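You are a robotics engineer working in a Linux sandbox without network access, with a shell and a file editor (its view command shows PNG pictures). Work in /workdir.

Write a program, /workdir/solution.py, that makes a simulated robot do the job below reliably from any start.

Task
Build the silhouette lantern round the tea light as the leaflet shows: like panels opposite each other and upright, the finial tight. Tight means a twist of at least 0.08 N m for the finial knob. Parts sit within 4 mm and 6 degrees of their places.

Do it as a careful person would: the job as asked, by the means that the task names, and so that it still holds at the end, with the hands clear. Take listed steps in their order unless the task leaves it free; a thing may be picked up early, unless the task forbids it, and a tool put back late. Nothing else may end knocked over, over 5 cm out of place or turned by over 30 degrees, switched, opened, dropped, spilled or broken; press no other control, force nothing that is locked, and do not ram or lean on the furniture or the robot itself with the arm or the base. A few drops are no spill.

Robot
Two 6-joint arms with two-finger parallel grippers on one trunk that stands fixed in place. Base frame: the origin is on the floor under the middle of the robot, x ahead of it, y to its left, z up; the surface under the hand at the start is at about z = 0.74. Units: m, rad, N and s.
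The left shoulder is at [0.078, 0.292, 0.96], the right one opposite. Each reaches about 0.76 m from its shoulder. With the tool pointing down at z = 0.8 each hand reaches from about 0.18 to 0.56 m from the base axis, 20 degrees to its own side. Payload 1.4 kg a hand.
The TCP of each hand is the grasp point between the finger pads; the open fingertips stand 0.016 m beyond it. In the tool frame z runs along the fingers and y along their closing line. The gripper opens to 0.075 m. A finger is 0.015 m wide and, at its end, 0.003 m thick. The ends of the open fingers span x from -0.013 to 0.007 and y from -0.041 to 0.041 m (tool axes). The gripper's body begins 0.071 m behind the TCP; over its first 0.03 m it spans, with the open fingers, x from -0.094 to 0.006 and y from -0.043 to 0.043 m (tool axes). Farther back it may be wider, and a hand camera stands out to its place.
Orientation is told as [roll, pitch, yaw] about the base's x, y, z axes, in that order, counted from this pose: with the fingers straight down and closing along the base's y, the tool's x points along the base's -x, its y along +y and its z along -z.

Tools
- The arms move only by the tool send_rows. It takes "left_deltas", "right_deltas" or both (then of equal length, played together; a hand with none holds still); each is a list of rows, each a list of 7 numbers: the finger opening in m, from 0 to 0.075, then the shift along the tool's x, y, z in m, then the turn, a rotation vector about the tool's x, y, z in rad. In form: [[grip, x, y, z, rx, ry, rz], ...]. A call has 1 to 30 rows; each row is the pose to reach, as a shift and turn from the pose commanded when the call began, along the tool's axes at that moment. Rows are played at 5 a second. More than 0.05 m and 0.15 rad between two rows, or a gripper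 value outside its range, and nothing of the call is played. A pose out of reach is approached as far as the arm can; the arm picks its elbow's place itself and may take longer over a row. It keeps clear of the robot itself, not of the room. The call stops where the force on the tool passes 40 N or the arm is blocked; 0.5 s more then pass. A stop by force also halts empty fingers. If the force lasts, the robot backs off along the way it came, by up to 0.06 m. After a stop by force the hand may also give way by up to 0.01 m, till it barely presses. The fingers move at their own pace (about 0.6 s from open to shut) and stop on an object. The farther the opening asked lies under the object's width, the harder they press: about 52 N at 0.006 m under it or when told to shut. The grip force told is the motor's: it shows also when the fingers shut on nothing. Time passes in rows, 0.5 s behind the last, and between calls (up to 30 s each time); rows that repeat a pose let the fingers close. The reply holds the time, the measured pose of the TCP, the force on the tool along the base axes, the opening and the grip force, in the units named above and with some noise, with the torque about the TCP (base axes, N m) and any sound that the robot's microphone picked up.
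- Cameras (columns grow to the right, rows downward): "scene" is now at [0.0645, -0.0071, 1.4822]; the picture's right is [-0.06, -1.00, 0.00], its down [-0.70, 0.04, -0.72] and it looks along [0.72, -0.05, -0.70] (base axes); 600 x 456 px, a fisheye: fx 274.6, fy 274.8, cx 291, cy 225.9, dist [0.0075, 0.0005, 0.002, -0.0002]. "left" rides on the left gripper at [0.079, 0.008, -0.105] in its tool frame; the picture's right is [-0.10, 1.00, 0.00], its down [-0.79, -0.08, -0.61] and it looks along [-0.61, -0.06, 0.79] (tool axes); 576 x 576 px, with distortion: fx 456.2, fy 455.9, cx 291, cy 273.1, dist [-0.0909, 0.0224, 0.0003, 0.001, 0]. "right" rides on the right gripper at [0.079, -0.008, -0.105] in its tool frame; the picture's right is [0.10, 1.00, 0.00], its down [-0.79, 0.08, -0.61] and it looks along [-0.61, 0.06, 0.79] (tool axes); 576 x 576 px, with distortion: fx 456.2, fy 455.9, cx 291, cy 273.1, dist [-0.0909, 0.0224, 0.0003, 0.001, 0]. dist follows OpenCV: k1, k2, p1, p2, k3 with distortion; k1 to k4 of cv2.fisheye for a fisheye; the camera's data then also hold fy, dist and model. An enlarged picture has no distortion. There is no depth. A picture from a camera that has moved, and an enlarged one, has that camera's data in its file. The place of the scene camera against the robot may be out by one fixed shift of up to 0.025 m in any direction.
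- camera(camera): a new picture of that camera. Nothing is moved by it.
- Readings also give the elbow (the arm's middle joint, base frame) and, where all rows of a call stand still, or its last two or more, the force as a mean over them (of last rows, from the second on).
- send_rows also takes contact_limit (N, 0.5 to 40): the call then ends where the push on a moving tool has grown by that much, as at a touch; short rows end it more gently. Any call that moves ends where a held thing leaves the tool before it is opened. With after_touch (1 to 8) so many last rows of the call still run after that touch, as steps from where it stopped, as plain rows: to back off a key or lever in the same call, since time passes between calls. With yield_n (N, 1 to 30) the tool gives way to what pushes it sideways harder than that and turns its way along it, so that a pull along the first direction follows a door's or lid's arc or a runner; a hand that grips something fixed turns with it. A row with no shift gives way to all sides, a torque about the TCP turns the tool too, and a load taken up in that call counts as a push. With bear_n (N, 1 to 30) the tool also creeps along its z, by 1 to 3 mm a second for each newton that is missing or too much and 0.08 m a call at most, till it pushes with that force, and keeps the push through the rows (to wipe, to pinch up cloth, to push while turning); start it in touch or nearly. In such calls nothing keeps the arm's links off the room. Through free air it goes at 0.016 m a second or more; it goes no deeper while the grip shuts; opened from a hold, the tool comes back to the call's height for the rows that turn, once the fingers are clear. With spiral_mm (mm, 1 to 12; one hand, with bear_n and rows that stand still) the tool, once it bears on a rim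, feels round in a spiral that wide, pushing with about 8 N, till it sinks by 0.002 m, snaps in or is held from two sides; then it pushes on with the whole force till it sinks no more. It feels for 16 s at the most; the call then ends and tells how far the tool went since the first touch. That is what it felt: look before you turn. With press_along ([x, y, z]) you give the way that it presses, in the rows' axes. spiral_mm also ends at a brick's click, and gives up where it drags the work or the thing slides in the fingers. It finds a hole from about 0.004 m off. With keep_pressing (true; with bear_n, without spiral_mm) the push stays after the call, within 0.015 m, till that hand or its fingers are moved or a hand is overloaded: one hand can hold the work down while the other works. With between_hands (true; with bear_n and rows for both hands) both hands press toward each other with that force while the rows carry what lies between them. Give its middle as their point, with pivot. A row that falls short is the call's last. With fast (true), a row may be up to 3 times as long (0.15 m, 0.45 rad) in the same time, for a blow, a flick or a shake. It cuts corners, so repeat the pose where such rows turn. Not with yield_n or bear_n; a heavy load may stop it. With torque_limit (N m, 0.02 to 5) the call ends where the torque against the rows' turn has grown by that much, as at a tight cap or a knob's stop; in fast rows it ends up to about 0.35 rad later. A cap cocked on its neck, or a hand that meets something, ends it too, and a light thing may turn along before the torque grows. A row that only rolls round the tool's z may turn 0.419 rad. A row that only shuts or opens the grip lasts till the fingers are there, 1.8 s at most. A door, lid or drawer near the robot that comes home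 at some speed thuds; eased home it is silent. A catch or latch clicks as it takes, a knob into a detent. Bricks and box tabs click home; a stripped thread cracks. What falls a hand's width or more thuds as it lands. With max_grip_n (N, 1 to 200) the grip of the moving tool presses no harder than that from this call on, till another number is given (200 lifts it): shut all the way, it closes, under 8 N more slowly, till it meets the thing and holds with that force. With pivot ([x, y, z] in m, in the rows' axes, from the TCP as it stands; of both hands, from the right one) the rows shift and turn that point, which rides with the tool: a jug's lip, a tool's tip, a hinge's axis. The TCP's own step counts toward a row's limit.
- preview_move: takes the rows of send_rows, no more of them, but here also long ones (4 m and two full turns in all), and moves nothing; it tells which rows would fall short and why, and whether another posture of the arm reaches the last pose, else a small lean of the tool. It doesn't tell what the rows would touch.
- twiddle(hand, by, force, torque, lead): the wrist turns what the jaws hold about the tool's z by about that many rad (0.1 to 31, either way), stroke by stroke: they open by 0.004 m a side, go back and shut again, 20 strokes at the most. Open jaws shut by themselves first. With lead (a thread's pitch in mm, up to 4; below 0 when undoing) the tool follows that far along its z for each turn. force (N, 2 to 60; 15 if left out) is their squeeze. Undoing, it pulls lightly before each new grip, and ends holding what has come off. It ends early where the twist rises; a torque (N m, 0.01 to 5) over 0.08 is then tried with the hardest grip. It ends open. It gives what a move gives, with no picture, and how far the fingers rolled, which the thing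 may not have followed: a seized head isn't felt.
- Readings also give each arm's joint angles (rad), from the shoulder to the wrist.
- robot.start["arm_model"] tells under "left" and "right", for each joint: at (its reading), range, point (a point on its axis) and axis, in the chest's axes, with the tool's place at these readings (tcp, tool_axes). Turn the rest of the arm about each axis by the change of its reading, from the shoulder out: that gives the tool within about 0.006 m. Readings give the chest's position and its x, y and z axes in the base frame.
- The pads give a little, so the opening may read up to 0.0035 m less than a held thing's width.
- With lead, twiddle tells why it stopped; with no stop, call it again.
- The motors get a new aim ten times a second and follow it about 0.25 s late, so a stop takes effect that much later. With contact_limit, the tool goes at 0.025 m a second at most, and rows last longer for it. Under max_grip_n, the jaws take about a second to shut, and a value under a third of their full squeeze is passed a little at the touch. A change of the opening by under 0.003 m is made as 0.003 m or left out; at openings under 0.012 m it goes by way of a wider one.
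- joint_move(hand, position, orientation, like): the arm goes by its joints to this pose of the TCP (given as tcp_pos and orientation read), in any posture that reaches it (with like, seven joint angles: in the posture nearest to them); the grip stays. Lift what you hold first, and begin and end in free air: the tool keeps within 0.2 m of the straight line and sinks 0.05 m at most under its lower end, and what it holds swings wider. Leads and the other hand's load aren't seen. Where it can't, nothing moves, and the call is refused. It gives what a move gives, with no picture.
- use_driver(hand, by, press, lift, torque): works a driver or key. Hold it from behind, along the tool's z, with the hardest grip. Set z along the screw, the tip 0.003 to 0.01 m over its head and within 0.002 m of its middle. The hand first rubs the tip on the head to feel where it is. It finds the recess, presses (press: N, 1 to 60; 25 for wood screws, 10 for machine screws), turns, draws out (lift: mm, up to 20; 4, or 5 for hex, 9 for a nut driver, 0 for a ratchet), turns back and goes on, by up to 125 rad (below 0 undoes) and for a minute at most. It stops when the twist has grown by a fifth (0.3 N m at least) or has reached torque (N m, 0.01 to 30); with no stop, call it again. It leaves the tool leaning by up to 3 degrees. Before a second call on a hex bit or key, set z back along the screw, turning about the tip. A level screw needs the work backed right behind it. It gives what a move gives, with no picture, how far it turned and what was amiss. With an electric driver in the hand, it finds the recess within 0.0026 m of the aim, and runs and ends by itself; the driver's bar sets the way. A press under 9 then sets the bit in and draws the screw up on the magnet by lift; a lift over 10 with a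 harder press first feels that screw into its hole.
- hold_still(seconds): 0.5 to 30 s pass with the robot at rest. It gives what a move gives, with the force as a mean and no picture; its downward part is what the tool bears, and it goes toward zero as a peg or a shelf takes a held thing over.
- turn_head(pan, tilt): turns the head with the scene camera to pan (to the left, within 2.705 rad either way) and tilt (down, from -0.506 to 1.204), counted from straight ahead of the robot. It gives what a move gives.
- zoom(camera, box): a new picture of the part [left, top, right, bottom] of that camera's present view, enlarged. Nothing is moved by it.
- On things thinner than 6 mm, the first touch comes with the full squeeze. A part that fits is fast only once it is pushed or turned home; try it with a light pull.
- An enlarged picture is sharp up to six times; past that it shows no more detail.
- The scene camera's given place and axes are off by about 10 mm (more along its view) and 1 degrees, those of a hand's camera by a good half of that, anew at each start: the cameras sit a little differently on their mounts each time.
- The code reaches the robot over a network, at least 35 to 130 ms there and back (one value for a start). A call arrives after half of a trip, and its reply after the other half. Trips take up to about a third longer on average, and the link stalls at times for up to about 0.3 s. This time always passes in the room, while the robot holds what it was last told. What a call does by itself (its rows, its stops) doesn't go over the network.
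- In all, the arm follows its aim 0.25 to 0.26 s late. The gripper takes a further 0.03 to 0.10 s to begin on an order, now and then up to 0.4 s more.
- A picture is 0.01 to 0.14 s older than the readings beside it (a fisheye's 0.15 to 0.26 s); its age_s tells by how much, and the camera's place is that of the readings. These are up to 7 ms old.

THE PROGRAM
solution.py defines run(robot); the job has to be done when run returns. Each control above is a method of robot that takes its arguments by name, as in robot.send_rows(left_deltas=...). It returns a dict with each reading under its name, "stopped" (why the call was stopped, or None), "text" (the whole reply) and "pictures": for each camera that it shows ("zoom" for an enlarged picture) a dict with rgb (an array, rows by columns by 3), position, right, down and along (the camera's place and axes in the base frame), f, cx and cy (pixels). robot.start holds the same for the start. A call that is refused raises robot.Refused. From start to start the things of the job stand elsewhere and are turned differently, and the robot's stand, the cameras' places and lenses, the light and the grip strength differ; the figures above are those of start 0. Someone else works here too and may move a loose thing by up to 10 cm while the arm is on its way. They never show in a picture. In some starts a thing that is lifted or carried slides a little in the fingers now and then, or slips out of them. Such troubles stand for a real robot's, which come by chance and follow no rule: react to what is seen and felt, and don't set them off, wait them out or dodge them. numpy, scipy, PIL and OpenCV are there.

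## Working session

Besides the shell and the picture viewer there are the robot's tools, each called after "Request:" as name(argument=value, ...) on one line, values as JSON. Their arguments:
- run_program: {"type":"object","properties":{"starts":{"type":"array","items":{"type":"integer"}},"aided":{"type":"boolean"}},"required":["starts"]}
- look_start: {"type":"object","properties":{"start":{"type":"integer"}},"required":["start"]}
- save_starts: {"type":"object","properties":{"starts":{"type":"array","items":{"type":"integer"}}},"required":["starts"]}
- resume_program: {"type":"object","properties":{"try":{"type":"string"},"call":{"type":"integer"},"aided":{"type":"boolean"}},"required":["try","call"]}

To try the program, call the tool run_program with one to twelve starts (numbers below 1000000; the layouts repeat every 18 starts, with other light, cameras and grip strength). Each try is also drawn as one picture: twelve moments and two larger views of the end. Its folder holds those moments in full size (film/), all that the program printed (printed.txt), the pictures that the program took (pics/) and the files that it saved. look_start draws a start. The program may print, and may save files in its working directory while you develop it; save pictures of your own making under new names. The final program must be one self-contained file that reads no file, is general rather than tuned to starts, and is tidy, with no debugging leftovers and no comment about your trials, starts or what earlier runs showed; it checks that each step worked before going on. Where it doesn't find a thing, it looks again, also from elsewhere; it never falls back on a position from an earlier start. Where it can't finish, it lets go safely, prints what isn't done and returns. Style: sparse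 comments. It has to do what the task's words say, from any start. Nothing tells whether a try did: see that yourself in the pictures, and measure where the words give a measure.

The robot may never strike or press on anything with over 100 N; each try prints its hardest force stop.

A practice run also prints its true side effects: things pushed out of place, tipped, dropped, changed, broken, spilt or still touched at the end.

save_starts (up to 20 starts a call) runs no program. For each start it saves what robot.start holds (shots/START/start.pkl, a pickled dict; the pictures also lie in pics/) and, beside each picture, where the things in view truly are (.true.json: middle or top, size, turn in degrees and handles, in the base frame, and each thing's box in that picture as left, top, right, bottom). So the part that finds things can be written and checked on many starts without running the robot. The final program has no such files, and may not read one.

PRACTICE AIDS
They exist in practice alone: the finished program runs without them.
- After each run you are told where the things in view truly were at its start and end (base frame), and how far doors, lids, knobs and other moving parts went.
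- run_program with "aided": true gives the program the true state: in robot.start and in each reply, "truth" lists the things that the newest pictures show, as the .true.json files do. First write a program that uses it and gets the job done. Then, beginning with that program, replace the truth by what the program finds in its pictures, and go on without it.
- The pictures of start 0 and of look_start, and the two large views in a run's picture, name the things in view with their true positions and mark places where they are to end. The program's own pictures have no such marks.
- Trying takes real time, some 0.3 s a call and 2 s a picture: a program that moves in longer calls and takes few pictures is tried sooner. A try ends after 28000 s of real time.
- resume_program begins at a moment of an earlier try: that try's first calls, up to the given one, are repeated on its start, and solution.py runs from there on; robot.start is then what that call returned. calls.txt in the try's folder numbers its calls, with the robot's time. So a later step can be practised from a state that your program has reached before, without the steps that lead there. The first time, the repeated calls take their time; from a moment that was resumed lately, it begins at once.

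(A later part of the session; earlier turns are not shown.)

```bash
cd /workdir && cat src/h_bench.py src/h_survey.py
```

```text
# ---------------------------------------------------------------- looking and moving

class Bench:
    def __init__(self, robot):
        self.robot = robot
        self.arms = left, right = Arm(robot, "left"), Arm(robot, "right")
        left.twin, right.twin = right, left
        self.things, self.trunk = [], Frame(np.eye(4), shape=TRUNK)
        self.base = self.head = self.board = self.leaflet = None
        self.picks, self.watches = [], []

    def bodies(self):
        return self.things + [arm.hand for arm in self.arms] + [self.trunk]

    def known(self):
        """The bodies that may hide a part."""
        return [b for b in self.bodies() if b.shape not in (BOARD, LEAFLET)]

    def room(self, arm):
        return Room(arm, self.bodies(), arm.twin)

    def beside(self, arm):
        """The room that the other arm leaves, now and in the poses that it is about to take."""
        other = arm.twin
        room = Room(arm, [], other)
        for q in other.errand:
            room.add_arm(other, q)
        return room

    def set_errand(self, arm, poses):
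        arm.twin.errand, arm.errand = [], [q for q in map(arm.joints, poses) if q is not None]

    def travel(self, arm, q):
        if q is None:
            raise Failed("a pose is out of reach")
        if np.abs(q - arm.q).max() < 0.01:
            return
        if Room(arm, self.things).distance(limbs(arm, q) + placed(arm.hand.shape, arm.tool(q))) < -3 * MM:
            raise Failed("no room for the %s arm" % arm.name)
        room = self.room(arm)
        way = room.route(arm.q, q) or room.route(arm.q, q, 0.012)
        if way is None:
            raise Failed("no clear way for the %s arm" % arm.name)
        path = np.vstack([room.steps(a, b) for a, b in zip([arm.q] + way, way)])
        keep = sorted({0, *range(1, len(path), 2), *range(max(len(path) - 3, 0), len(path))})
        if np.abs(q - arm.q).max() > 0.4:
            arm.patch = np.eye(4)
        if not arm.follow(list(path[keep])):
            raise Failed("the %s arm was stopped on its way" % arm.name)

    def park(self, arm):
        self.travel(arm, arm.home)

    def go(self, arm, T):
        """Takes the hand to a pose, after the other arm has made way if it has to."""
        q = arm.joints(T)
        if q is not None and (self.beside(arm).clearance(q) < 0.015 or self.room(arm).route(arm.q, q) is None):
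            with suppress(Failed):
                self.park(arm.twin)
        self.travel(arm, q)

    def measure(self, views, free, reach, fixed=()):
        """Fits the frames in free, each within its spread, to the edges of those and the fixed bodies."""
        for frame, spread in free.items():
            frame.spread = np.asarray(spread, float) * MM
        shown = [b for b in [*free, *fixed] if b.shape and len(b.shape.edges)]
        fit(views, self.known(), reach, [(v, b) for v in views for b in shown])
        for frame in free:
            frame.spread = None
        return min(b.support for b in shown)

    def anchor(self, arm, reach=0.012, spread=(10, 10, 10, 30, 30, 30)):
        """Finds the hand's true pose from the base in its picture."""
        view = arm.view(corners_of(self.base), reach + 0.004)
        if self.measure([view], {arm.hand: spread}, reach, [self.base]) < 0.5:
            arm.note(arm.reply)
            return False
        arm.learn(self.base.support > 0.8 and self.base.shares[view][1] > 90)
        return True

    def gauge(self, arm):
        """Measures the first joint's backlash: how far the hand stays behind on turning to and fro."""
        lags = []
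        for way in (1, -1):
            arm.follow([arm.q + way * k * np.eye(6)[0] for k in (0.02, 0.035, 0.04)])
            expected = arm.modelled(arm.q, arm.errors)
            view = arm.view(corners_of(self.base), 0.012)
            if self.measure([view], {arm.hand: [3, 3, 3, 10, 10, 10]}, 0.008, [self.base]) > 0.7:
                seen = apply(expected @ inv(arm.hand.T), self.base.T[:3, 3]) - arm.points[0]
                lags.append(np.arctan2(seen[1], seen[0]) * arm.axes[0, 2])
        arm.lash = np.clip((lags[0] - lags[1]) / 2, 0, 0.012) if len(lags) == 2 else 0.003
        arm.sightings, arm.bearing = [], np.inf
        arm.note(arm.reply)
        self.anchor(arm)

    def lookouts(self, arm, point, distances, clear=0.035, count=400):
        """Clear joint positions from which the hand's camera has a point in view."""
        room, rng, found = self.room(arm), np.random.default_rng(0), []
        bearing = np.arctan2(*(point - arm.points[0])[1::-1])
        for _ in range(count):
            yaw, lean, roll, up, aside = rng.uniform([-70, -10, -15, 18, -14], [70, 60, 15, 32, 14]) * DEG
            R = upright(bearing + yaw, lean) @ turn(roll * EX)
            sight = unit(np.array([-np.tan(up), np.tan(aside), 1]))
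            q = arm.joints(pose(point - R @ (arm.eye.T[:3, 3] + rng.uniform(*distances) * sight), R), margin=0.08)
            if q is not None and room.clearance(q) > clear:
                found.append(q)
        return found

    def unseen(self, arm, q, points, owner=None):
        """The share of these points that the hand's camera would miss from there."""
        hand = Frame(arm.tool(q), shape=arm.hand.shape)
        eye = hand.T @ arm.eye.T
        P = apply(inv(eye), points)
        missed = np.abs(P[:, :2]).max(1) > 0.56 * P[:, 2]
        for body in self.bodies():
            if body is not owner and body.shape is not BOARD:
                missed |= ray_hits(eye[:3, 3], points, hand if body is arm.hand else body, 0) < 0.97
        return missed.mean()

    def marks(self):
        return apply(self.base.T, np.r_[CORNERS, 1.5 * np.array(CORNERS)] + 2 * MM * EZ)

    def tune(self, arm):
        """Learns how the arm's readings are off, from looks at the base in widely different postures."""
        point, visited = self.base.T[:3, 3], [arm.q]
        for _ in range(10):
            first = not arm.sightings
            found = [q for q in self.lookouts(arm, point, (0.22, 0.42), 0.049 if len(arm.sightings) < 2 else 0.035)
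                     if unit(apply(arm.tool(q), arm.eye.T[:3, 3]) - point)[2] > 0.48
                     and min(np.abs(q - v).max() for v in visited) > 0.1 and self.unseen(arm, q, self.marks()) < 0.2]
            if len(arm.sightings) >= 6 or not found:
                break
            if first:
                visited.append(max(found, key=lambda q: arm.tool(q)[2, 3] + 0.3 * min(arm.leeway(q), 0.3)))
            else:
                visited.append(max(found, key=lambda q: min(np.linalg.norm(q - v) for v in visited[1:])))
            try:
                self.travel(arm, visited[-1])
            except Failed:
                continue
            if self.anchor(arm, *((0.06, (25, 25, 25, 80, 80, 80)) if first else (0.02,))) and first:
                self.gauge(arm)
        self.park(arm)
        if len(arm.sightings) < 3:
            raise Failed("the %s hand's camera doesn't find the base" % arm.name)

    def watch(self, worker, points, tried=()):
        """Brings the other hand's camera to where it sees these points across the worker's own view."""
        arm, middle = worker.twin, points.mean(0)
        room = self.beside(arm)
        own = unit((middle - worker.eye.world()[:3, 3]) * [1, 1, 0])
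        if arm.grip < OPEN:
            arm.set_grip(OPEN)

        def fault(q):
            way = middle - apply(arm.tool(q), arm.eye.T[:3, 3])
            return (self.unseen(arm, q, points) + 0.7 * self.unseen(arm, q, self.marks()) + 0.5 * np.linalg.norm(way)
                    + 0.5 * (unit(way * [1, 1, 0]) @ own) ** 2 + 0.3 * abs(unit(way)[2] + 0.5)
                    + 300 * max(0, 0.05 - room.distance(placed(arm.hand.shape, arm.tool(q)) + limbs(arm, q))) ** 2
                    + 0.2 * sum(np.abs(q - t).max() < 0.4 for t in tried))

        found = self.lookouts(arm, (middle + self.base.T[:3, 3]) / 2, (0.26, 0.46), count=600)
        for cost, q in sorted((fault(q), tuple(q)) for q in found)[:6]:
            if fault(arm.q) < cost + 0.12:
                return
            try:
                self.travel(arm, np.array(q))
            except Failed:
                continue
            self.anchor(arm)
            note("watch", len(found), cost, self.base.support)
            return
        raise Failed("no place to watch from")

    def locate(self, arm, view, body, reach):
        """Finds the hand's pose from a body in its picture, if enough of that shows."""
        before = arm.hand.T
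        for wider, support, hits in ((1, 0.5, 20), (4, 0.65, 70)):
            spread = wider * np.array([3, 3, 3, 8, 8, 8])
            if self.measure([view], {arm.hand: spread}, wider * reach, [body]) > support and body.shares[view][0] > hits:
                return True
            arm.hand.T = before
        return False

    def look(self, points, free=None, held=None):
        """Pictures of both hands: finds the hands from the base, then the free bodies and the held part."""
        free = {**{arm.hand: [1, 1, 1, 3, 3, 3] for arm in self.arms}, **(free or {})}
        shots = {arm.view(np.r_[corners_of(self.base)[1::2], points], 0.008): arm for arm in self.arms}
        views, sure = list(shots), [view for view, arm in shots.items() if self.locate(arm, view, self.base, 0.005)]
        if not sure:
            raise Failed("the base isn't where it was")
        for body in [b for b in free if b.shape in SWAYS and b.seat is not None]:
            body.T = body.seat
            body.T = inv(body.parent.world()) @ seek(sure, body, self.known(), body.world() @ SWAYS[body.shape])[0]
            if body.shape is ROOF:
                self.measure(sure, {body: free[body]}, 0.002)
                sure += [view for view, arm in shots.items() if view not in sure and self.locate(arm, view, body, 0.008)]
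        if held:
            free[held] = held.kind.play / 2
        self.measure(views, free, 0.0025, [self.base])
        if held:
            self.follow_slip(views, free, held)
        for arm in self.arms:
            arm.learn(False)

    def follow_slip(self, views, free, held):
        """Takes the held part to have slid, or its hand to be elsewhere, where that suits the pictures better."""
        hand, bodies = held.parent, self.known()
        pairs = [(v, b) for v in views for b in (held, self.base) if b.shares.get(v, (0, 0))[1] > 15]
        watcher, = [v for v in views if v.eye.parent is not hand]
        hits, count = held.shares.get(watcher, (0, 0))

        def state():
            score = np.mean([seek([v], b, bodies, b.world()[None])[1] for v, b in pairs]) if pairs else 0
            return score, [(b, b.T, b.support) for b in free]

        def restore(frames):
            for body, T, support in frames:
                body.T, body.support = T, support

        def slid(slips):
            hold = pose(inv(held.T)[:3, 3] * [1, 0, 1])
            found, score = seek(views, held, bodies, held.world() @ hold @ slips @ inv(hold))
            if np.abs(gap(held.world(), found)[:3]).max() < 2 * MM or score < seek(views, held, bodies, held.world()[None])[1] - 0.02:
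                return False
            held.T = inv(hand.T) @ found
            self.measure(views, free, 0.002, [self.base])
            return True

        def strayed(shifts):
            axes = pose(R=watcher.eye.world()[:3, :3])
            hand.T = seek([watcher], held, bodies, axes @ shifts @ inv(axes) @ held.world())[0] @ inv(held.T)
            self.measure(views, {**free, hand: [3, 3, 3, 6, 6, 6]}, 0.003, [self.base])
            return True

        score, first = state()
        best = score + 0.015, first
        for guess, ways, wanted in ((slid, SLIPS[0], True), (strayed, STRAYS, hits < 0.6 * count), (slid, SLIPS[1], held.support < 0.6)):
            restore(first)
            if wanted and guess(ways):
                note("slid?", guess.__name__, score, state()[0], gap(first[list(free).index(hand)][1], hand.T)[:3] * 1000, twist_of(inv(first[list(free).index(held)][1]) @ held.T) * 1000)
                best = max(best, state(), key=lambda s: s[0])
        restore(best[1])

    def open_room(self, arm, part):
        return Room(arm, [b for b in self.things if b is not part and b.shape not in (BOARD, HOLES)] + [self.trunk])

    def best_use(self, room, part, grip, uses):
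        costs = [(room.troubles([P @ grip for P in use[0]], part.kind.free), use) for use in uses]
        return min(costs, key=lambda t: t[0])

    def plan(self, part, uses, arms):
        """The least awkward arm, turn of the part, grip and use, or None; a use has poses that the part is to take."""
        best, kind = (np.inf, None), part.kind
        for arm in arms:
            room = self.open_room(arm, part)
            for first, grip in sorted(kind.holds, key=lambda g: g[0]):
                if first >= best[0]:
                    break
                take = put = np.inf, None
                for R in kind.turns:
                    T = part.T @ R @ grip
                    reach = np.linalg.norm(T[:3, 3] - arm.points[1])
                    if reach < 0.66 and abs(T[2, 1]) < 0.7 and off_the_board(T, kind.wide):
                        poses = [nudged(T, h * EZ) for h in np.linspace(0.006 * part.lying, part.headroom(T), 3)]
                        tried = sum(a is arm and np.linalg.norm(gap(P, T) * LEVER) < 0.03 for a, P in self.picks)
                        cost = 3 * reach + 20 * T[2, 1] ** 2 + tried + room.troubles(poses, kind.wide)
                        take = min(take, (cost, R), key=lambda t: t[0])
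                if first + take[0] < best[0]:
                    put = self.best_use(room, part, grip, uses)
                if first + take[0] + put[0] < best[0]:
                    best = first + take[0] + put[0], (arm, take[1], grip, put[1])
        return best[1]


# ---------------------------------------------------------------- finding the kit with the scene camera

def panorama(robot, f=1250.0):
    """One sharp pinhole picture of the work area, put together from enlarged parts."""
    lens = robot.camera(camera="scene")["pictures"]["scene"]
    eye = told_pose(lens)
    P = apply(inv(eye), box((150, 720), (-540, 540), (750,)))
    low, high = (P[:, :2] / P[:, 2:]).min(0), (P[:, :2] / P[:, 2:]).max(0)
    rgb = np.zeros((*((high - low) * f).astype(int)[::-1], 3), np.uint8)
    for rows in np.array_split(np.arange(rgb.shape[0]), 2):
        for columns in np.array_split(np.arange(rgb.shape[1]), 4):
            xy = np.stack(np.meshgrid(columns, rows), -1) / f + low
            rim = xy[::len(rows) // 2 - 1, ::len(columns) // 2 - 1].reshape(-1, 2)
            corners = framing(lens, eye, apply(eye, np.c_[rim, np.ones(len(rim))]), 0.008)
            tile = robot.zoom(camera="scene", box=corners)["pictures"]["zoom"]
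            at = [xy[..., 1] * tile["f"] + tile["cy"], xy[..., 0] * tile["f"] + tile["cx"]]
            for k in range(3):
                rgb[rows[:, None], columns, k] = ndi.map_coordinates(tile["rgb"][..., k], at, order=1, mode="nearest")
    return dict(tile, rgb=rgb, f=f, cx=-low[0] * f, cy=-low[1] * f)


def rim_of(mask):
    """Pixels on the outline of the mask's largest patch."""
    labels, count = ndi.label(ndi.binary_opening(mask, iterations=2))
    if count == 0:
        return np.zeros((0, 2))
    patch = ndi.binary_fill_holes(labels == 1 + np.bincount(labels.ravel())[1:].argmax())
    return np.argwhere(patch & ~ndi.binary_erosion(patch))[:, ::-1].astype(float)


def ground(view, uv, height):
    origin, rays = view.eye.world()[:3, 3], view.rays(uv)
    return origin + rays * (height - origin[2]) / rays[..., 2:]


def find_board(view, doubt):
    """The board's pose. The view's camera is set right, within this doubt (m, rad), so that the board lies level."""
    rim, told = rim_of(view.masks["green"])[::8], view.eye.T
    if len(rim) < 100:
        return None
    rim = rim[(np.c_[rim, np.ones(len(rim))] @ ConvexHull(rim).equations.T).max(1) > -6]
    spots = ground(view, rim, BOARD_TOP)
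    axes = min((turn(a * EZ) for a in span(np.pi / 2, DEG)), key=lambda R: np.ptp(spots @ R[:, 0]))
    guess = pose(axes @ np.mean(np.percentile(spots @ axes, [2, 98], axis=0), 0), axes)

    def board(x):
        return guess @ pose([x[6], x[7], 0], turn(x[8] * EZ))

    def misses(x):
        view.eye.T = nudged(told, x[:6] * doubt)
        beyond = (np.abs(apply(inv(board(x)), ground(view, rim, BOARD_TOP))[:, :2]) - BOARD_HALF).max(1)
        return np.r_[beyond / MM, x[:6]]

    x = np.zeros(9)
    for scale in (3, 1):
        x = least_squares(misses, x, loss="cauchy", f_scale=scale, x_scale=[1] * 6 + [0.01] * 3).x
    return board(x) if (np.abs(misses(x)) < 2).mean() > 0.7 else None


def find_leaflet(view, board):
    """The leaflet stands behind the board: a slab that leans back from its white front edge."""
    white = view.masks["white"].copy()
    uv = np.argwhere(white)
    P = apply(inv(board), ground(view, uv[:, ::-1], TABLE_TOP))
    white[tuple(uv[(P[:, 0] < BOARD_HALF[0]) | (np.abs(P[:, 1]) > BOARD_HALF[1] + 0.05)].T)] = False
    rim = ground(view, rim_of(ndi.binary_closing(white, iterations=3)), TABLE_TOP)
    if len(rim) < 300:
        return Frame(board @ pose([0.19, 0, 0], turn(15 * DEG * EY)), shape=LEAFLET)
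    hull = rim[ConvexHull(rim[:, :2]).vertices]
    a, b = max(zip(hull, np.roll(hull, -1, 0)), key=lambda edge: edge[0][1] - edge[1][1])
    R = turn(np.arctan2(b[0] - a[0], a[1] - b[1]) * EZ)
    along = (rim - a) @ R[:, 1]
    return Frame(pose(a + R[:, 1] * (along.min() + along.max()) / 2, R @ turn(15 * DEG * EY)), shape=LEAFLET)


def covered(view, bodies):
    mask = Image.new("1", tuple(view.size))
    for body in bodies:
        for piece in body.shape.pieces:
            P = apply(body.world(), piece)
            uv = view.pixels(P[apply(inv(view.eye.world()), P)[:, 2] > 0.02])
            if len(uv) > 2:
                ImageDraw.Draw(mask).polygon([tuple(p) for p in uv[ConvexHull(uv, qhull_options="QJ").vertices]], 1)
    return np.array(mask)


def colour_share(view, mask, look, points):
    uv = view.pixels(points)
    at = np.clip(uv.astype(int), 0, view.size - 1)
    return np.minimum((mask[at[..., 1], at[..., 0]] * view.holds(uv, 0)).mean(-1) / look[2], 1)


def within(area, spots):
    """Which spots lie on or round the board, and before the leaflet."""
    on, behind = (apply(inv(T), spots) for T in area)
    return (np.abs(on[..., :2]) < BOARD_HALF + 0.12).all(-1) & ((behind[..., 0] < -0.01) | (np.abs(behind[..., 1]) > 0.24))


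def likely_poses(view, masks, looks, rest, area, count=10):
    """Where on and round the board the colours suit a thing that rests in this way."""
    xs, ys = (span(half + 0.11, 0.004) for half in BOARD_HALF)
    spots = apply(area[0], np.stack(np.meshgrid(xs, ys, [0], indexing="ij"), -1)[:, :, 0])
    yaws, shares, found = np.arange(0, max(rest.period, 1e-6), 3 * rest.step), [], []
    for yaw in yaws:
        share = within(area, spots)
        for look in looks:
            share = share * colour_share(view, masks[look[0]], look, spots[:, :, None] + apply(rest.T, look[1]) @ turn(yaw * EZ).T)
        shares.append(ndi.gaussian_filter(share, 0.7))
    shares = np.array(shares)
    while len(found) < count and shares.max() > 0.35:
        k, i, j = np.unravel_index(shares.argmax(), shares.shape)
        found.append(pose(spots[i, j], turn(yaws[k] * EZ)))
        shares[max(k - 1, 0):k + 2, np.linalg.norm(spots - spots[i, j], axis=-1) < 0.014] = 0
    return found


def in_sight(view, points, body, bodies):
    origin = view.eye.world()[:3, 3]
    free = [ray_hits(origin, points, b, 2 * MM) > 1 for b in bodies if body not in b.chain()]
    return np.all(free + [view.holds(view.pixels(points))], 0)


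def likeness(view, body, bodies):
    """How well a body that has just been fitted shows in colours and edges, from 0 to 1."""
    look = LOOKS[body.shape][0]
    points = apply(body.world(), look[1])
    shown = in_sight(view, points, body, bodies)
    share = colour_share(view, view.masks[look[0]], look, points[shown]) if shown.mean() > 0.25 else 0
    hits, seen = body.shares.get(view, (0, 0))
    return share ** 0.5 * (seek([view], body, bodies, body.world()[None], 1.2)[1] * seen + hits) / (2 * seen + 24)


def search(view, body, area, known):
    """Moves the body to where it shows best among the known bodies; says whether that is well enough."""
    explained, best = covered(view, [b for b in known if body not in b.chain()]), (0.43, body.T, False)
    masks = {name: np.where(explained, 0.2 + 0.1 * mask, mask) for name, mask in view.masks.items()}
    shifts = grid(span(0.009, 0.0015), span(0.009, 0.0015), [0], [0], [0], [0])
    for rest in RESTS[body.shape]:
        bodies = known + [body] + [Frame(np.eye(4), parent=body, shape=stand) for stand in [rest.stand] if stand]
        for spot in likely_poses(view, masks, LOOKS[body.shape], rest, area):
            trials = []
            for yaw in span(min(4 * rest.step, rest.period / 2), rest.step):
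                body.T = spot @ pose(R=turn(yaw * EZ)) @ rest.T
                trials.append(seek([view], body, bodies, shifts @ body.T, 1.2))
            body.T, body.spread = max(trials, key=lambda t: t[1])[0], rest.spread * MM
            fit([view], bodies, 0.002, [(view, body)])
            body.spread = None
            best = max(best, (likeness(view, body, bodies), body.T, True), key=lambda t: t[0])
    note("found", getattr(body, "name", "base"), best[0], best[1][:3, 3] * 1000)
    _, body.T, found = best
    return found


def figure_of(views, panel, bodies):
    """How well the better of the figures matches a panel's pattern of paper and metal, and its name."""
    cells, scores = box(range(-24, 25, 2), (0,), range(16, 78, 2)), dict.fromkeys(FIGURES, 0)
    for view in views:
        shown = cells[in_sight(view, apply(panel.world(), cells), panel, bodies)]
        if len(shown) > 100:
            blue = view.colours(view.pixels(apply(panel.world(), shown)))[:, 2]
            x, _, z = np.rint(np.abs(shown) / MM).astype(int).T
            for name, corners in FIGURES.items():
                paper = Image.new("L", (30, 86), 1)
                ImageDraw.Draw(paper).polygon(corners, 0)
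                paper = np.array(paper)[z, x]
                scores[name] += ((paper - paper.mean()) * (blue - blue.mean())).sum() / (blue.std() + 0.01)
    return max((score, name) for name, score in scores.items())


class Surveyor(Bench):
    @property
    def area(self):
        return self.board.T, self.leaflet.T

    def parts(self, name):
        return [b for b in self.things if isinstance(b, Part) and b.name == name]

    def overview(self):
        for arm in self.arms:
            self.travel(arm, arm.wide)
            arm.jump(arm.wide)
        return View(panorama(self.robot), self.head)

    def find_more(self, view, name):
        while len(self.parts(name)) < KINDS[name].count:
            part = Part(name, np.eye(4))
            if not search(view, part, self.area, self.known()):
                break
            part.figure = figure_of([view], part, self.known())[1] if name == "panel" else None
            self.things.append(part)

    def first_survey(self):
        """Sets up the world from the scene camera: the board, the leaflet, the base and the parts in their stands."""
        for arm in self.arms:
            arm.jump(arm.wide)
        self.base = Frame(np.eye(4), shape=BASE)
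        for pan, tilt in ((0, 1.1), (0, 1.0), (0.25, 1.1), (-0.25, 1.1)):
            self.robot.turn_head(pan=pan, tilt=tilt)
            view = View(panorama(self.robot))
            board = find_board(view, 0.015)
            if board is not None:
                self.head, self.board, self.leaflet = view.eye, Frame(board, shape=BOARD), find_leaflet(view, board)
                if search(view, self.base, self.area, self.known()):
                    break
        else:
            raise Failed("the base isn't to be seen")
        self.base.T = squared(self.base.T, np.eye(4), 4)
        self.things = [self.base, Frame(np.eye(4), parent=self.base, shape=HOLES), self.board, self.leaflet]
        note("base", twist_of(self.base.T) * 1000, "leaflet", gap(self.base.T, self.leaflet.T) * 1000)
        for name in ("roof", "post", "panel"):
            self.find_more(view, name)
        for panel in self.parts("panel"):
            self.things.append(Frame(inv(board) @ pose(panel.T[:3, 3], level_axes(panel.T)), parent=self.board, shape=HOLDER))
        feet = np.array([post.T[:3, 3] for post in self.parts("post")])
        if len(feet) > 1:
            along = np.linalg.svd(feet - feet.mean(0))[2][0]
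            rack = pose(feet.mean(0), turn(np.arctan2(-along[0], along[1]) * EZ))
            self.things.append(Frame(inv(board) @ rack, parent=self.board, shape=RACK))
        self.find_parts(view)

    def find_parts(self, view):
        for name in ("roof", "post", "panel", "tea light", "finial"):
            self.find_more(view, name)
        for post, rack in product(self.parts("post"), [b.world() for b in self.things if b.shape is RACK]):
            if post.parent is None and abs(apply(inv(rack), post.T[:3, 3])[0]) < 0.006:
                post.T = pose(post.T[:3, 3], rack[:3, :3])

    def survey(self):
        """Finds the board, the base and the standing parts anew. Those that weren't there before are in doubt."""
        view, before = self.overview(), self.base.T
        board = find_board(view, 0)
        if board is not None and np.abs(gap(self.board.T, board) * [1, 1, 0, 0, 0, 0.25]).max() > 5 * MM:
            note("board moved", gap(self.board.T, board) * 1000)
            self.base.T, self.board.T = board @ inv(self.board.T) @ self.base.T, board
        old = [b for b in self.things if isinstance(b, Part) and not b.parent]
        self.things = [b for b in self.things if b not in old]
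        search(view, self.base, self.area, [b for b in self.known() if b is not self.base])
        self.base.T = squared(self.base.T, before, 4)
        note("base moved", gap(before, self.base.T) * 1000)
        if np.abs(gap(before, self.base.T) * [1, 1, 0, 0, 0, 0.05]).max() < 2 * MM:
            self.base.T = before
        self.find_parts(view)
        for part in self.things:
            if isinstance(part, Part) and not part.parent:
                part.doubtful = not any(p.name == part.name and p.stands and not p.doubtful
                                        and np.linalg.norm(gap(p.T, part.T)[:3]) < 0.008 for p in old)
```

```bash
cd /workdir && cat src/h_tumble.py src/i_carry.py
```

```text
# ---------------------------------------------------------------- finding parts that have fallen

def colour_odds(view, shape, known):
    """Where a shape's colour shows; in doubt where a known body may hide it. The base is as dull as a lit post."""
    tall, shown = [b for b in known if b.shape not in (BASE, RACK, HOLDER)], view.masks[FALLEN[shape][0]]
    if shape is POST:
        shown = shown & (view.masks["black"] | ~covered(view, [Frame(b.T, shape=PLINTH) for b in known if b.shape is BASE]))
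    shown = np.maximum(shown, 0.3 * covered(view, known))
    return np.where(ndi.binary_dilation(covered(view, tall), iterations=3), 0.2, shown)


def tumble(views, shape, known, spots):
    """The pose, of any tilt, at which a shape shows best near these spots of the first view, and its merit.
    Many guesses improve at random, and the worst give way to the best. A guess is a turn, a centre,
    and by how much the first and the last view disagree."""
    corners, rng = np.vstack(shape.pieces), np.random.default_rng()
    middle, size = (corners.min(0) + corners.max(0)) / 2, np.ptp(corners, axis=0)
    look, ways = FALLEN[shape], [view.eye.world()[:3, 3] - spots.mean(0) for view in views]
    masks, apart = [colour_odds(view, shape, known) for view in views], np.cross(unit(ways[0]), unit(ways[-1])) / 2
    E = outline(corners, GREENER * shape.black, step=5 * MM) if shape in (FINIAL, POST) else shape.edges[::2]

    def rated(R, x, soft):
        poses = np.tile(np.eye(4), (len(x), 1, 1))
        poses[:, :3, :3], poses[:, :3, 3] = R, x[:, :3] - R @ middle
        height = (corners @ R[:, 2].T).min(0) + poses[:, 2, 3] - TABLE_TOP
        odds = np.minimum(height, 0) / 0.01 - (x[:, 2] - BOARD_TOP) / 0.25 - (x[:, 3] / 0.025) ** 2 + 0.08 * R[:, 2, 2] ** 3
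        merit, edges = np.exp(odds), []
        for view, mask, way, side in zip(views, masks, ways, (1, -1)):
            shifted = poses.copy()
            shifted[:, :3, 3] += side * x[:, 3:] * apart
            share = colour_share(view, mask, look, look[1] @ R.transpose(0, 2, 1) + shifted[:, None, :3, 3])
            facing = np.minimum(np.linalg.norm(unit(way) @ R * size.min() / size, axis=1) + 0.15, 1)
            merit *= ((0.1 + share) * facing) ** (1 / len(views))
            blur = round(soft * MM * view.f / np.linalg.norm(way) + 0.2)
            edges.append(outline_scores(view, E, shifted, blur) if soft else 1)
        return R, x, poses, merit * np.mean(edges, 0)

    count = 30000
    centres = spots[rng.integers(len(spots), size=count)]
    rays = views[0].eye.world()[:3, 3] - centres
    centres += rays / rays[:, 2:] * (rng.random((count, 1)) ** 2 * 0.14 - 0.015) + rng.normal(size=(count, 3)) * size.max() / 6
    R = Rotation.from_quat(rng.normal(size=(count, 4)) * np.where(rng.random((count, 1)) < 0.2, [0.1, 0.1, 1, 1], 1))
    R, x, poses, merit = rated(R.as_matrix(), np.c_[centres, np.zeros(count)], 0)
    for soft, count in ((0, 600), (2.5, 300), (2.5, 100), (1.3, 40), (0.6, 15)):
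        keep = np.repeat(np.argsort(-merit)[:count], 600 // count)
        R, x, poses, merit = rated(R[keep], x[keep], soft)
        for _ in range(15):
            step = rng.normal(size=(600, 7)) * 10 ** rng.uniform(-1.2, 0, (600, 1)) * (rng.random((600, 7)) < 0.6)
            new = rated(R @ Rotation.from_rotvec(0.3 * step[:, 4:]).as_matrix(), x + 0.007 * step[:, :4], soft)
            better = new[3] > merit
            for old, value in zip((R, x, poses, merit), new):
                old[better] = value[better]
    return poses[merit.argmax()], merit.max()


def search_fallen(view, body, area, known):
    """Like search, for a part that may lie in any way."""
    trunk = [Frame(pose([0.07, y, 0]), shape=TRUNK) for y in (-0.12, 0.12)]
    known = known + trunk + [Frame(area[1] @ pose(-8 * MM * EX), shape=LEAFLET)]
    uv = np.argwhere(ndi.binary_opening(colour_odds(view, body.shape, known) > 0.5, iterations=3))[:, ::-1]
    spots = ground(view, uv, BOARD_TOP + 0.01)
    spots = spots[within(area, spots)]
    if len(spots) < 40:
        return False
    body.T, merit = tumble([view], body.shape, known, spots)
    note("tumbled", body.name, merit, corners_of(body).mean(0) * 1000, body.T[2, 2])
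    return merit > 0.2


def tenon_sign(views, post, bodies):
    """How plainly the post's grooves end where its foot is taken to be; middling if that is hidden."""
    signs = []
    for view in views:
        side = unit(np.cross(apply(inv(post.world()), view.eye.world()[:3, 3]), EZ))
        strips = np.linspace(-5, 5, 21)[:, None, None] * side + np.r_[5:15, 26:36][:, None] * EZ
        points = apply(post.world(), strips * MM)
        if in_sight(view, points.reshape(-1, 3), post, bodies).all():
            tones = view.colours(view.pixels(points)).mean(-1)
            change = tones[:, 10:].mean(1) - tones[:, :10].mean(1)
            signs.append(np.abs(change - np.median(change)).mean() / np.median(tones))
    return min(signs, default=0.045)


def settle(views, part, bodies):
    """Decides what a part's outline leaves open: which end is its top, its figure, and its turn about its axis."""
    if part.shape in (POST, PANEL):
        ends, signs = [part.T, part.T @ pose(part.height * EZ, turn(np.pi * EY))], []
        for part.T in ends:
            signs.append(figure_of(views, part, bodies) if part.shape is PANEL else (tenon_sign(views, part, bodies), None))
        note("ends", signs)
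        best = max((0, 1), key=lambda k: ends[k][2, 2] if abs(part.T[2, 2]) > 0.95 else signs[k][0])
        part.T, part.figure = ends[best], signs[best][1]
    part.lying = part.T[2, 2] < 0.7 and part.name in LYING
    if part.lying:
        up = part.T[2, :2] * [part.shape is not PANEL, 1]
        part.T = part.T @ pose(R=turn(np.arctan2(-up[0], up[1]) * EZ))


class Finder(Surveyor):
    def two_views(self, part):
        """Close pictures of a part from two sides."""
        point, views, ways = corners_of(part).mean(0), [], []
        points = point + (corners_of(part) - point)[::1 + len(corners_of(part)) // 16] * 1.2 + 3 * MM * EZ
        places = [(self.unseen(arm, q, points, part), unit(point - apply(arm.tool(q), arm.eye.T[:3, 3])), arm, q)
                  for arm in self.arms for q in self.lookouts(arm, point, (0.23, 0.36))]
        for _ in range(min(5, len(places))):
            places.sort(key=lambda p: p[0] + abs(p[1][2] + 0.85) + 3 * sum(max(0, p[1] @ way - 0.75) for way in ways))
            _, way, arm, q = places.pop(0)
            with suppress(Failed):
                if not arm.load:
                    arm.set_grip(OPEN)
                self.go(arm, arm.tool(q))
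                views.append(arm.view(point + box((-60, 60), (-60, 60), (-10, 20)), 0.015))
                self.locate(arm, views[-1], self.base, 0.005)
                views[-1].eye = Frame(arm.eye.world())
                ways.append(way)
            if len(views) == 2:
                break
        return views

    def examine(self, part, known, again=True):
        """Finds how a part stands or lies; says whether it shows well. What shows only fairly is looked at again."""
        views, guess, found = self.two_views(part), part.T, []
        if len(views) < 2:
            return False
        tumbled = tumble(views, part.shape, known, corners_of(part).mean(0, keepdims=True))[0]
        eyes = [view.eye.T for view in views]
        for part.T, bonus in ((guess, 0.06 * part.stands), (tumbled, 0)):
            for view, T in zip(views, eyes):
                view.eye.T = T
            free = {view.eye: [2, 2, 0.5, 3, 3, 5] for view in views}
            free[part] = KINDS[part.name].slack if bonus else [3, 3, 3, 50, 50, 50]
            support = self.measure(views, free, 0.007 if bonus else 0.002)
            x, y, z = apply(inv(self.base.T), corners_of(part).mean(0) + self.way_to_rest(part, views))
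            buried = max(abs(x), abs(y)) < 0.056 and z < 0
            found.append((0 if buried else support + bonus, part.T, bonus > 0, [view.eye.T for view in views]))
        support, part.T, part.stands, eyes = max(found, key=lambda f: f[0])
        note("examined", part.name, [round(f[0], 2) for f in found], gap(self.base.T, part.T)[:3] * 1000, part.T[2, 2])
        if support < (0.75 if again else 0.55):
            if again and support > 0.35 and self.examine(part, known, False):
                return True
            part.T = guess
            return False
        for view, T in zip(views, eyes):
            view.eye.T = T
        settle(views, part, known)
        if not part.stands:
            part.T = nudged(part.T, self.way_to_rest(part, views))
        part.doubtful = False
        return True

    def way_to_rest(self, part, views):
        """The shift along the line of sight that lays a part on the board or the table, unless it is well above them."""
        P = corners_of(part)
        on_board = (np.abs(apply(inv(self.board.T), P)[:, :2]) < BOARD_HALF).all(1)
        height = (P[:, 2] - np.where(on_board, BOARD_TOP, TABLE_TOP)).min()
        sight = sum(unit(view.eye.T[:3, 3] - P.mean(0)) for view in views)
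        return -height * (height < 0.012) * sight / sight[2]

    def sweep(self):
        """Pictures of the whole board: from the head, and then piece by piece from the hands."""
        yield self.overview()
        for x, y in ((0.1, 0.22), (0.1, -0.22), (0.13, 0), (-0.1, 0.2), (-0.1, -0.2)):
            arm, point = self.arms[y < 0], apply(self.board.T, [x, y, 0])
            patch = point + box((-80, 0, 80), (-80, 0, 80), (20,))
            for q in sorted(self.lookouts(arm, point, (0.25, 0.4)), key=lambda q: self.unseen(arm, q, patch))[:1]:
                self.go(arm, arm.tool(q))
                view = arm.view(patch, 0.05)
                view.eye = Frame(arm.eye.world())
                yield view

    def gather(self, name):
        """Makes sure of all the parts of a kind: examines those in doubt and looks for those that are missing."""
        decoys = []

        def complete():
            for part in self.parts(name):
                if part.doubtful and not self.examine(part, [b for b in self.things if b in self.known() and b is not part]):
                    self.things.remove(part)
                    decoys.append(part)
            return len(self.parts(name)) == KINDS[name].count

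        if complete():
            return
        for view in self.sweep():
            known = self.known()
            for find in (search, search_fallen, search_fallen):
                part = Part(name, np.eye(4), stands=find is search, doubtful=True)
                if find(view, part, self.area, known + decoys + self.parts(name)):
                    self.things.append(part)
                    if complete():
                        return
        self.things += [part for part in decoys if part.stands][:KINDS[name].count - len(self.parts(name))]

    def loose(self, name, figure):
        """The parts of a kind that are yet to be fitted."""
        self.gather(name)
        found = [p for p in self.parts(name) if not p.fitted and p.figure == figure]
        if not found:
            raise Failed("the %s isn't to be seen" % name)
        return found


# ---------------------------------------------------------------- taking, handing over and setting down

class Handler(Finder):
    def spot(self, arm, part, enough=0.45):
        """Finds a part from the hand that hovers over it or holds it; if need be, at another height."""
        view, before, start = arm.view(corners_of(part), 0.018), part.T, part.world()
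        spread, best = part.kind.play if part.parent else part.kind.slack, (0, before)
        lines = [span(2.6 * s, step) if s > 2 * step else [0] for s, step in zip(spread * MM, (0.0012,) * 3 + (0.014,) * 3)]
        if part.kind is KINDS["panel"]:
            lines[0], lines[3] = span(0.006, 0.002), span(0.12, 0.02)
        for lines[2] in (lines[2], span(0.006, 0.002)):
            if best[0] < 0.65:
                part.T = before
                part.T = before @ inv(start) @ seek([view], part, self.known(), start @ grid(*lines))[0]
                best = max(best, (self.measure([view], {part: spread}, 0.002), part.T), key=lambda b: b[0])
        support, part.T = best
        note("spot", part.name, support, twist_of(inv(before) @ part.T) * 1000)
        if support < enough:
            part.T, part.doubtful = before, not part.parent
            raise Failed("the %s isn't where it was" % part.name)

    def take(self, part, uses):
        """Has a hand hold the part for one of its uses; tells the arm and that use's place."""
        if part.lying:
            self.right(part, uses)
        for arm in self.arms:
            if arm.load is part:
                poses, place = self.best_use(self.open_room(arm, part), part, inv(part.T), uses)[1]
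                break
        else:
            part.T, part.parent, part.seat = part.world(), None, None
            plan = self.plan(part, uses, self.arms)
            if plan is None:
                raise Failed("no way to take and place the " + part.name)
            arm, R, grip, (poses, place) = plan
            self.pick(part, arm, R, grip)
        self.set_errand(arm, [P @ inv(part.T) for P in poses])
        return arm, place

    def pick(self, part, arm, R, grip):
        part.T = part.T @ R
        self.picks.append((arm, part.T @ grip))
        arm.set_grip(part.kind.wide, max_grip_n=part.kind.force)
        above = part.headroom(part.T @ grip) * EZ
        self.go(arm, nudged(part.T @ grip, above))
        self.spot(arm, part)
        self.grasp(arm, part, part.kind, grip, above)
        arm.rise(part.kind.rise + 0.005)
        if part.kind.stand:
            # So high that the foot is out of its stand however far the part slides.
            arm.rise(above[2] - HEADROOM + part.kind.stand - part.kind.rise)
        self.get_clear(arm, 2 * MM)

    def grasp(self, arm, part, kind, grip, above):
        """Comes down on a part from above, shuts the fingers on it and takes it for the hand's load."""
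        goal = part.world() @ grip
        if arm.reach(nudged(goal, above), 2.5 * MM) > 7 * MM:
            raise Failed("the hand doesn't get over the " + part.name)
        there = arm.reach(goal, 1.5 * MM) < 7 * MM
        miss = twist_of(inv(arm.hand.T) @ goal)
        if there:
            arm.set_grip(0)
            arm.play([], rest=3)
        note("take", arm.name, np.round(np.arcsin(grip[0, 2]) / DEG), miss * 1000, arm.width)
        if not there or not max(kind.width - 0.006, 0.0006) < arm.width < kind.width + 0.002:
            arm.set_grip(kind.wide)
            arm.slide(nudged(arm.hand.T, above))
            raise Failed("the fingers don't get hold of the " + part.name)
        part.T = twist(miss if part.shape is ROOF else miss * [1, 0, 1, 0, 1, 0]) @ inv(grip)
        part.parent, arm.load, arm.girth = arm.hand, part, kind.width

    def release(self, arm):
        arm.relax()
        part = arm.unload()
        arm.set_grip(part.kind.free)
        arm.rise(part.headroom(arm.hand.T))

    def get_clear(self, arm, margin=0.012):
        if arm.grip == 0 and not arm.load:
            arm.set_grip(min(arm.width + 0.015, OPEN))
        for _ in range(6):
            if self.room(arm).clearance(arm.q) < margin:
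                arm.rise(0.02)

    def right(self, part, uses):
        """Takes a lying part from the side. A long one is handed to the other hand, which takes it from the top;
        a short one, or one that can't be handed over, is set down in the open."""
        holds = {arm: self.holds_for(arm, part, uses) if part.shape in (POST, PANEL) else [] for arm in self.arms}
        if not part.parent:
            givers, anywhere = [arm for arm in self.arms if holds[arm.twin]], [([], None)]
            plan = self.plan(part, anywhere, givers) or self.plan(part, anywhere, self.arms)
            if plan is None:
                self.draw_out(part)
                raise Failed("the %s lay where it couldn't be taken" % part.name)
            self.pick(part, *plan[:3])
        giver, = [arm for arm in self.arms if arm.load is part]
        self.spot(giver, part)
        meeting = self.meeting(giver, holds[giver.twin])
        if meeting is None:
            self.set_down(giver)
            raise Failed("the %s is to be taken anew" % part.name)
        self.hand_over(giver, *meeting)

    def plan_drawing(self, part):
        """An arm, its pose on a lying part and a level shift that brings the part into the open."""
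        rng, best, corners = np.random.default_rng(), (np.inf, None), np.vstack(part.shape.pieces)
        rooms, shifts = [self.open_room(arm, part) for arm in self.arms], []
        for angle, length in product(span(np.pi, np.pi / 12), (0.05, 0.08)):
            shift = length * turn(angle * EZ)[0]
            clear = [rooms[0].distance(placed(part.shape, nudged(part.T, k * shift))) for k in np.linspace(0, 1, 5)]
            if min(clear) > min(clear[0], 0.004) - 2 * MM:
                stray = np.abs(apply(inv(self.board.T), corners_of(part).mean(0) + shift)[:2]) - BOARD_HALF
                shifts.append((100 * (0.05 - clear[-1]) + 10 * length + 30 * max(stray.max(), 0), shift))
        for _ in range(3000 * bool(shifts)):
            room, (cost, shift) = rooms[rng.integers(2)], shifts[rng.integers(len(shifts))]
            along, yaw, lean, roll = rng.uniform([0.1, -2, -0.3, -0.5], [0.9, 2, 0.9, 0.5])
            point = apply(part.T, [0, corners[:, 1].max(), along * part.height])
            R, lever = upright(yaw, lean) @ turn(roll * EX), point - corners_of(part).mean(0)
            T = pose(point - R @ max(FINGERTIPS, key=lambda tip: -R[2] @ tip), R)
            cost += lean ** 2 + roll ** 2 + 30 * np.linalg.norm(lever) - 30 * lever @ unit(shift)
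            if cost < best[0] and off_the_board(T, 0):
                cost += room.troubles([nudged(T, d) for d in (0.04 * EZ, 0.004 * EZ, shift / 2, shift)], 0)
                best = min(best, (cost, (room.arm, inv(part.T) @ T, shift)), key=lambda b: b[0])
        note("draw", best[0], best[1] and (best[1][0].name, best[1][1][:3, 2:].T, best[1][2]))
        return best[1]

    def draw_out(self, part):
        """Draws a lying part along the board, under the shut fingertips."""
        plan = self.plan_drawing(part)
        if plan:
            arm, hold, shift = plan
            arm.set_grip(0, max_grip_n=10)
            self.go(arm, nudged(part.T @ hold, 0.04 * EZ))
            self.spot(arm, part)
            T, part.doubtful = part.T @ hold, True
            if arm.reach(nudged(T, 0.01 * EZ), 1.5 * MM) < 7 * MM:
                arm.press(between(arm.hand.T, T, 5), ANY, -4 * EZ, ANY)
                arm.press(between(T, nudged(T, shift), 12), ANY, unit(shift) - 4 * EZ, -4 * EZ)
            arm.rise(0.04)

    def holds_for(self, arm, part, uses):
        """The best few grips from the top with which an arm could fit a part, and their costs."""
        room, stand_in = self.open_room(arm, part), Part(part.name, part.T)
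        holds = [(cost + self.best_use(room, stand_in, grip, uses)[0], grip) for cost, grip in stand_in.kind.holds]
        return sorted((hold for hold in holds if hold[0] < np.inf), key=lambda hold: hold[0])[:8]

    def meeting(self, giver, holds):
        """Joint positions of the giver, a turn of its load and the other hand's grip, at which both are at ease
        and the part shows apart from the giver's hand."""
        part, taker, rng = giver.load, giver.twin, np.random.default_rng()
        kind, best = KINDS[part.name], (np.inf, None)
        own, room = Room(giver, self.things + [self.trunk]), self.open_room(taker, part)
        for _ in range(500 * bool(holds)):
            x, y, z, yaw, lean, roll = rng.uniform([0.25, -0.1, 0.88, -2, 0, -0.8], [0.45, 0.15, 1.05, 0.3, 1.4, 0.8])
            T = pose([x, y * giver.side, z], upright(yaw * giver.side, lean) @ turn(roll * EX))
            q = giver.joints(T, margin=0.15)
            if q is None or own.clearance(q) < 0.035:
                continue
            P, hand = T @ part.T, Frame(T, shape=giver.hand.shape)
            near, axis = Room(taker, [hand]), apply(P, np.linspace(0, part.height, 12)[:, None] * EZ)
            for (cost, grip), R in product(holds, kind.turns):
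                H, cost = P @ R @ grip, cost + own.trouble(T, giver.width)
                if cost < best[0] and H[:3, 2] @ unit(H[:3, 3] - taker.points[1]) > 0.2:
                    hover = nudged(H, 0.06 * P[:3, 2])
                    hits = ray_hits(apply(hover, taker.eye.T[:3, 3]), axis, hand, 6 * MM)
                    cost += room.troubles([H, hover], kind.wide) + 5 * np.mean(hits < (np.inf if part.shape.black else 1)) ** 2
                    apart = near.clearance(taker.joints(H), kind.wide) if cost < best[0] else 0
                    if apart > 0.012 and cost + 0.06 / apart < best[0]:
                        best = cost + 0.06 / apart, (q, R, grip)
        note("meeting", best[0], best[1] and giver.tool(best[1][0])[:3, 2:].T)
        return best[1]

    def hand_over(self, giver, q, R, grip):
        part, taker = giver.load, giver.twin
        kind, wide = KINDS[part.name], part.kind.wide
        self.park(taker)
        self.travel(giver, q)
        with suppress(Failed):
            self.spot(giver, part, 0.8)
        grip, up = R @ grip, part.world()[:3, 2]
        above = part.headroom(part.world() @ grip, up) * up
        taker.set_grip(kind.wide, max_grip_n=kind.force)
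        self.travel(taker, taker.joints(nudged(part.world() @ grip, above)))
        for _ in range(2):
            taker.reach(nudged(part.world() @ grip, above), 2.5 * MM)
            if not self.locate(taker, taker.view(corners_of(part), 0.018), part, 0.008):
                raise Failed("the %s isn't seen in the other hand" % part.name)
            note("meet", part.support, gap(taker.tool(taker.q), taker.hand.T) * 1000)
            taker.learn(False)
        self.grasp(taker, part, kind, grip, above)
        part.T, part.lying, giver.load = part.T @ R, False, None
        giver.set_grip(wide)
        giver.slide(giver.hand.T @ pose(-0.04 * EZ))
        self.park(giver)

    def set_down(self, arm):
        """Sets the load down on a free spot of the board: a short part as upright as can be, a long one
        flat and pointing ahead."""
        part, rng, best = arm.load, np.random.default_rng(), (np.inf, None)
        room, corners = self.open_room(arm, part), np.vstack(part.shape.pieces)
        for _ in range(4000):
            x, y, yaw, lean = rng.uniform([*(0.04 - BOARD_HALF), -2, -0.6], [*(BOARD_HALF - 0.04), 2, 0.9])
            P = pose(R=upright(yaw, lean)) @ part.T
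            P[:3, 3] = apply(self.board.T, [x, y, -(corners @ P[2, :3]).min()]) - P[:3, :3] @ corners.mean(0) * [1, 1, 0]
            tilt, T = np.arccos(P[2, 2].clip(-1, 1)), P @ inv(part.T)
            if part.shape in (POST, PANEL):
                fault = abs(P[2, 2]) + 0.2 * (1 - P[0, 2])
            else:
                fault = tilt if tilt < 0.45 else 1.3 + abs(P[2, 2]) + 0.3 * P[0, 2]
            cost = 10 * fault + 5 * abs(P[1, 3]) + 20 * max(0, 0.17 - np.linalg.norm(gap(P, self.base.T)[:2]))
            if cost < best[0] and off_the_board(T, part.kind.free):
                cost += 0.03 / max(room.distance(placed(part.shape, P)) - 0.01, 1e-6)
                if cost < best[0]:
                    best = min(best, (cost + room.troubles([T, nudged(T, 0.05 * EZ)], part.kind.free), P), key=lambda b: b[0])
        if best[0] > 100:
            raise Failed("no place to set the %s down" % part.name)
        note("set down", best[0], best[1][:3, 3] * 1000, best[1][:3, 2])
        self.go(arm, nudged(best[1], 0.05 * EZ) @ inv(part.T))
        arm.push(nudged(best[1], -2 * MM * EZ), 10, ANY, -EZ, ANY)
        self.release(arm)
```

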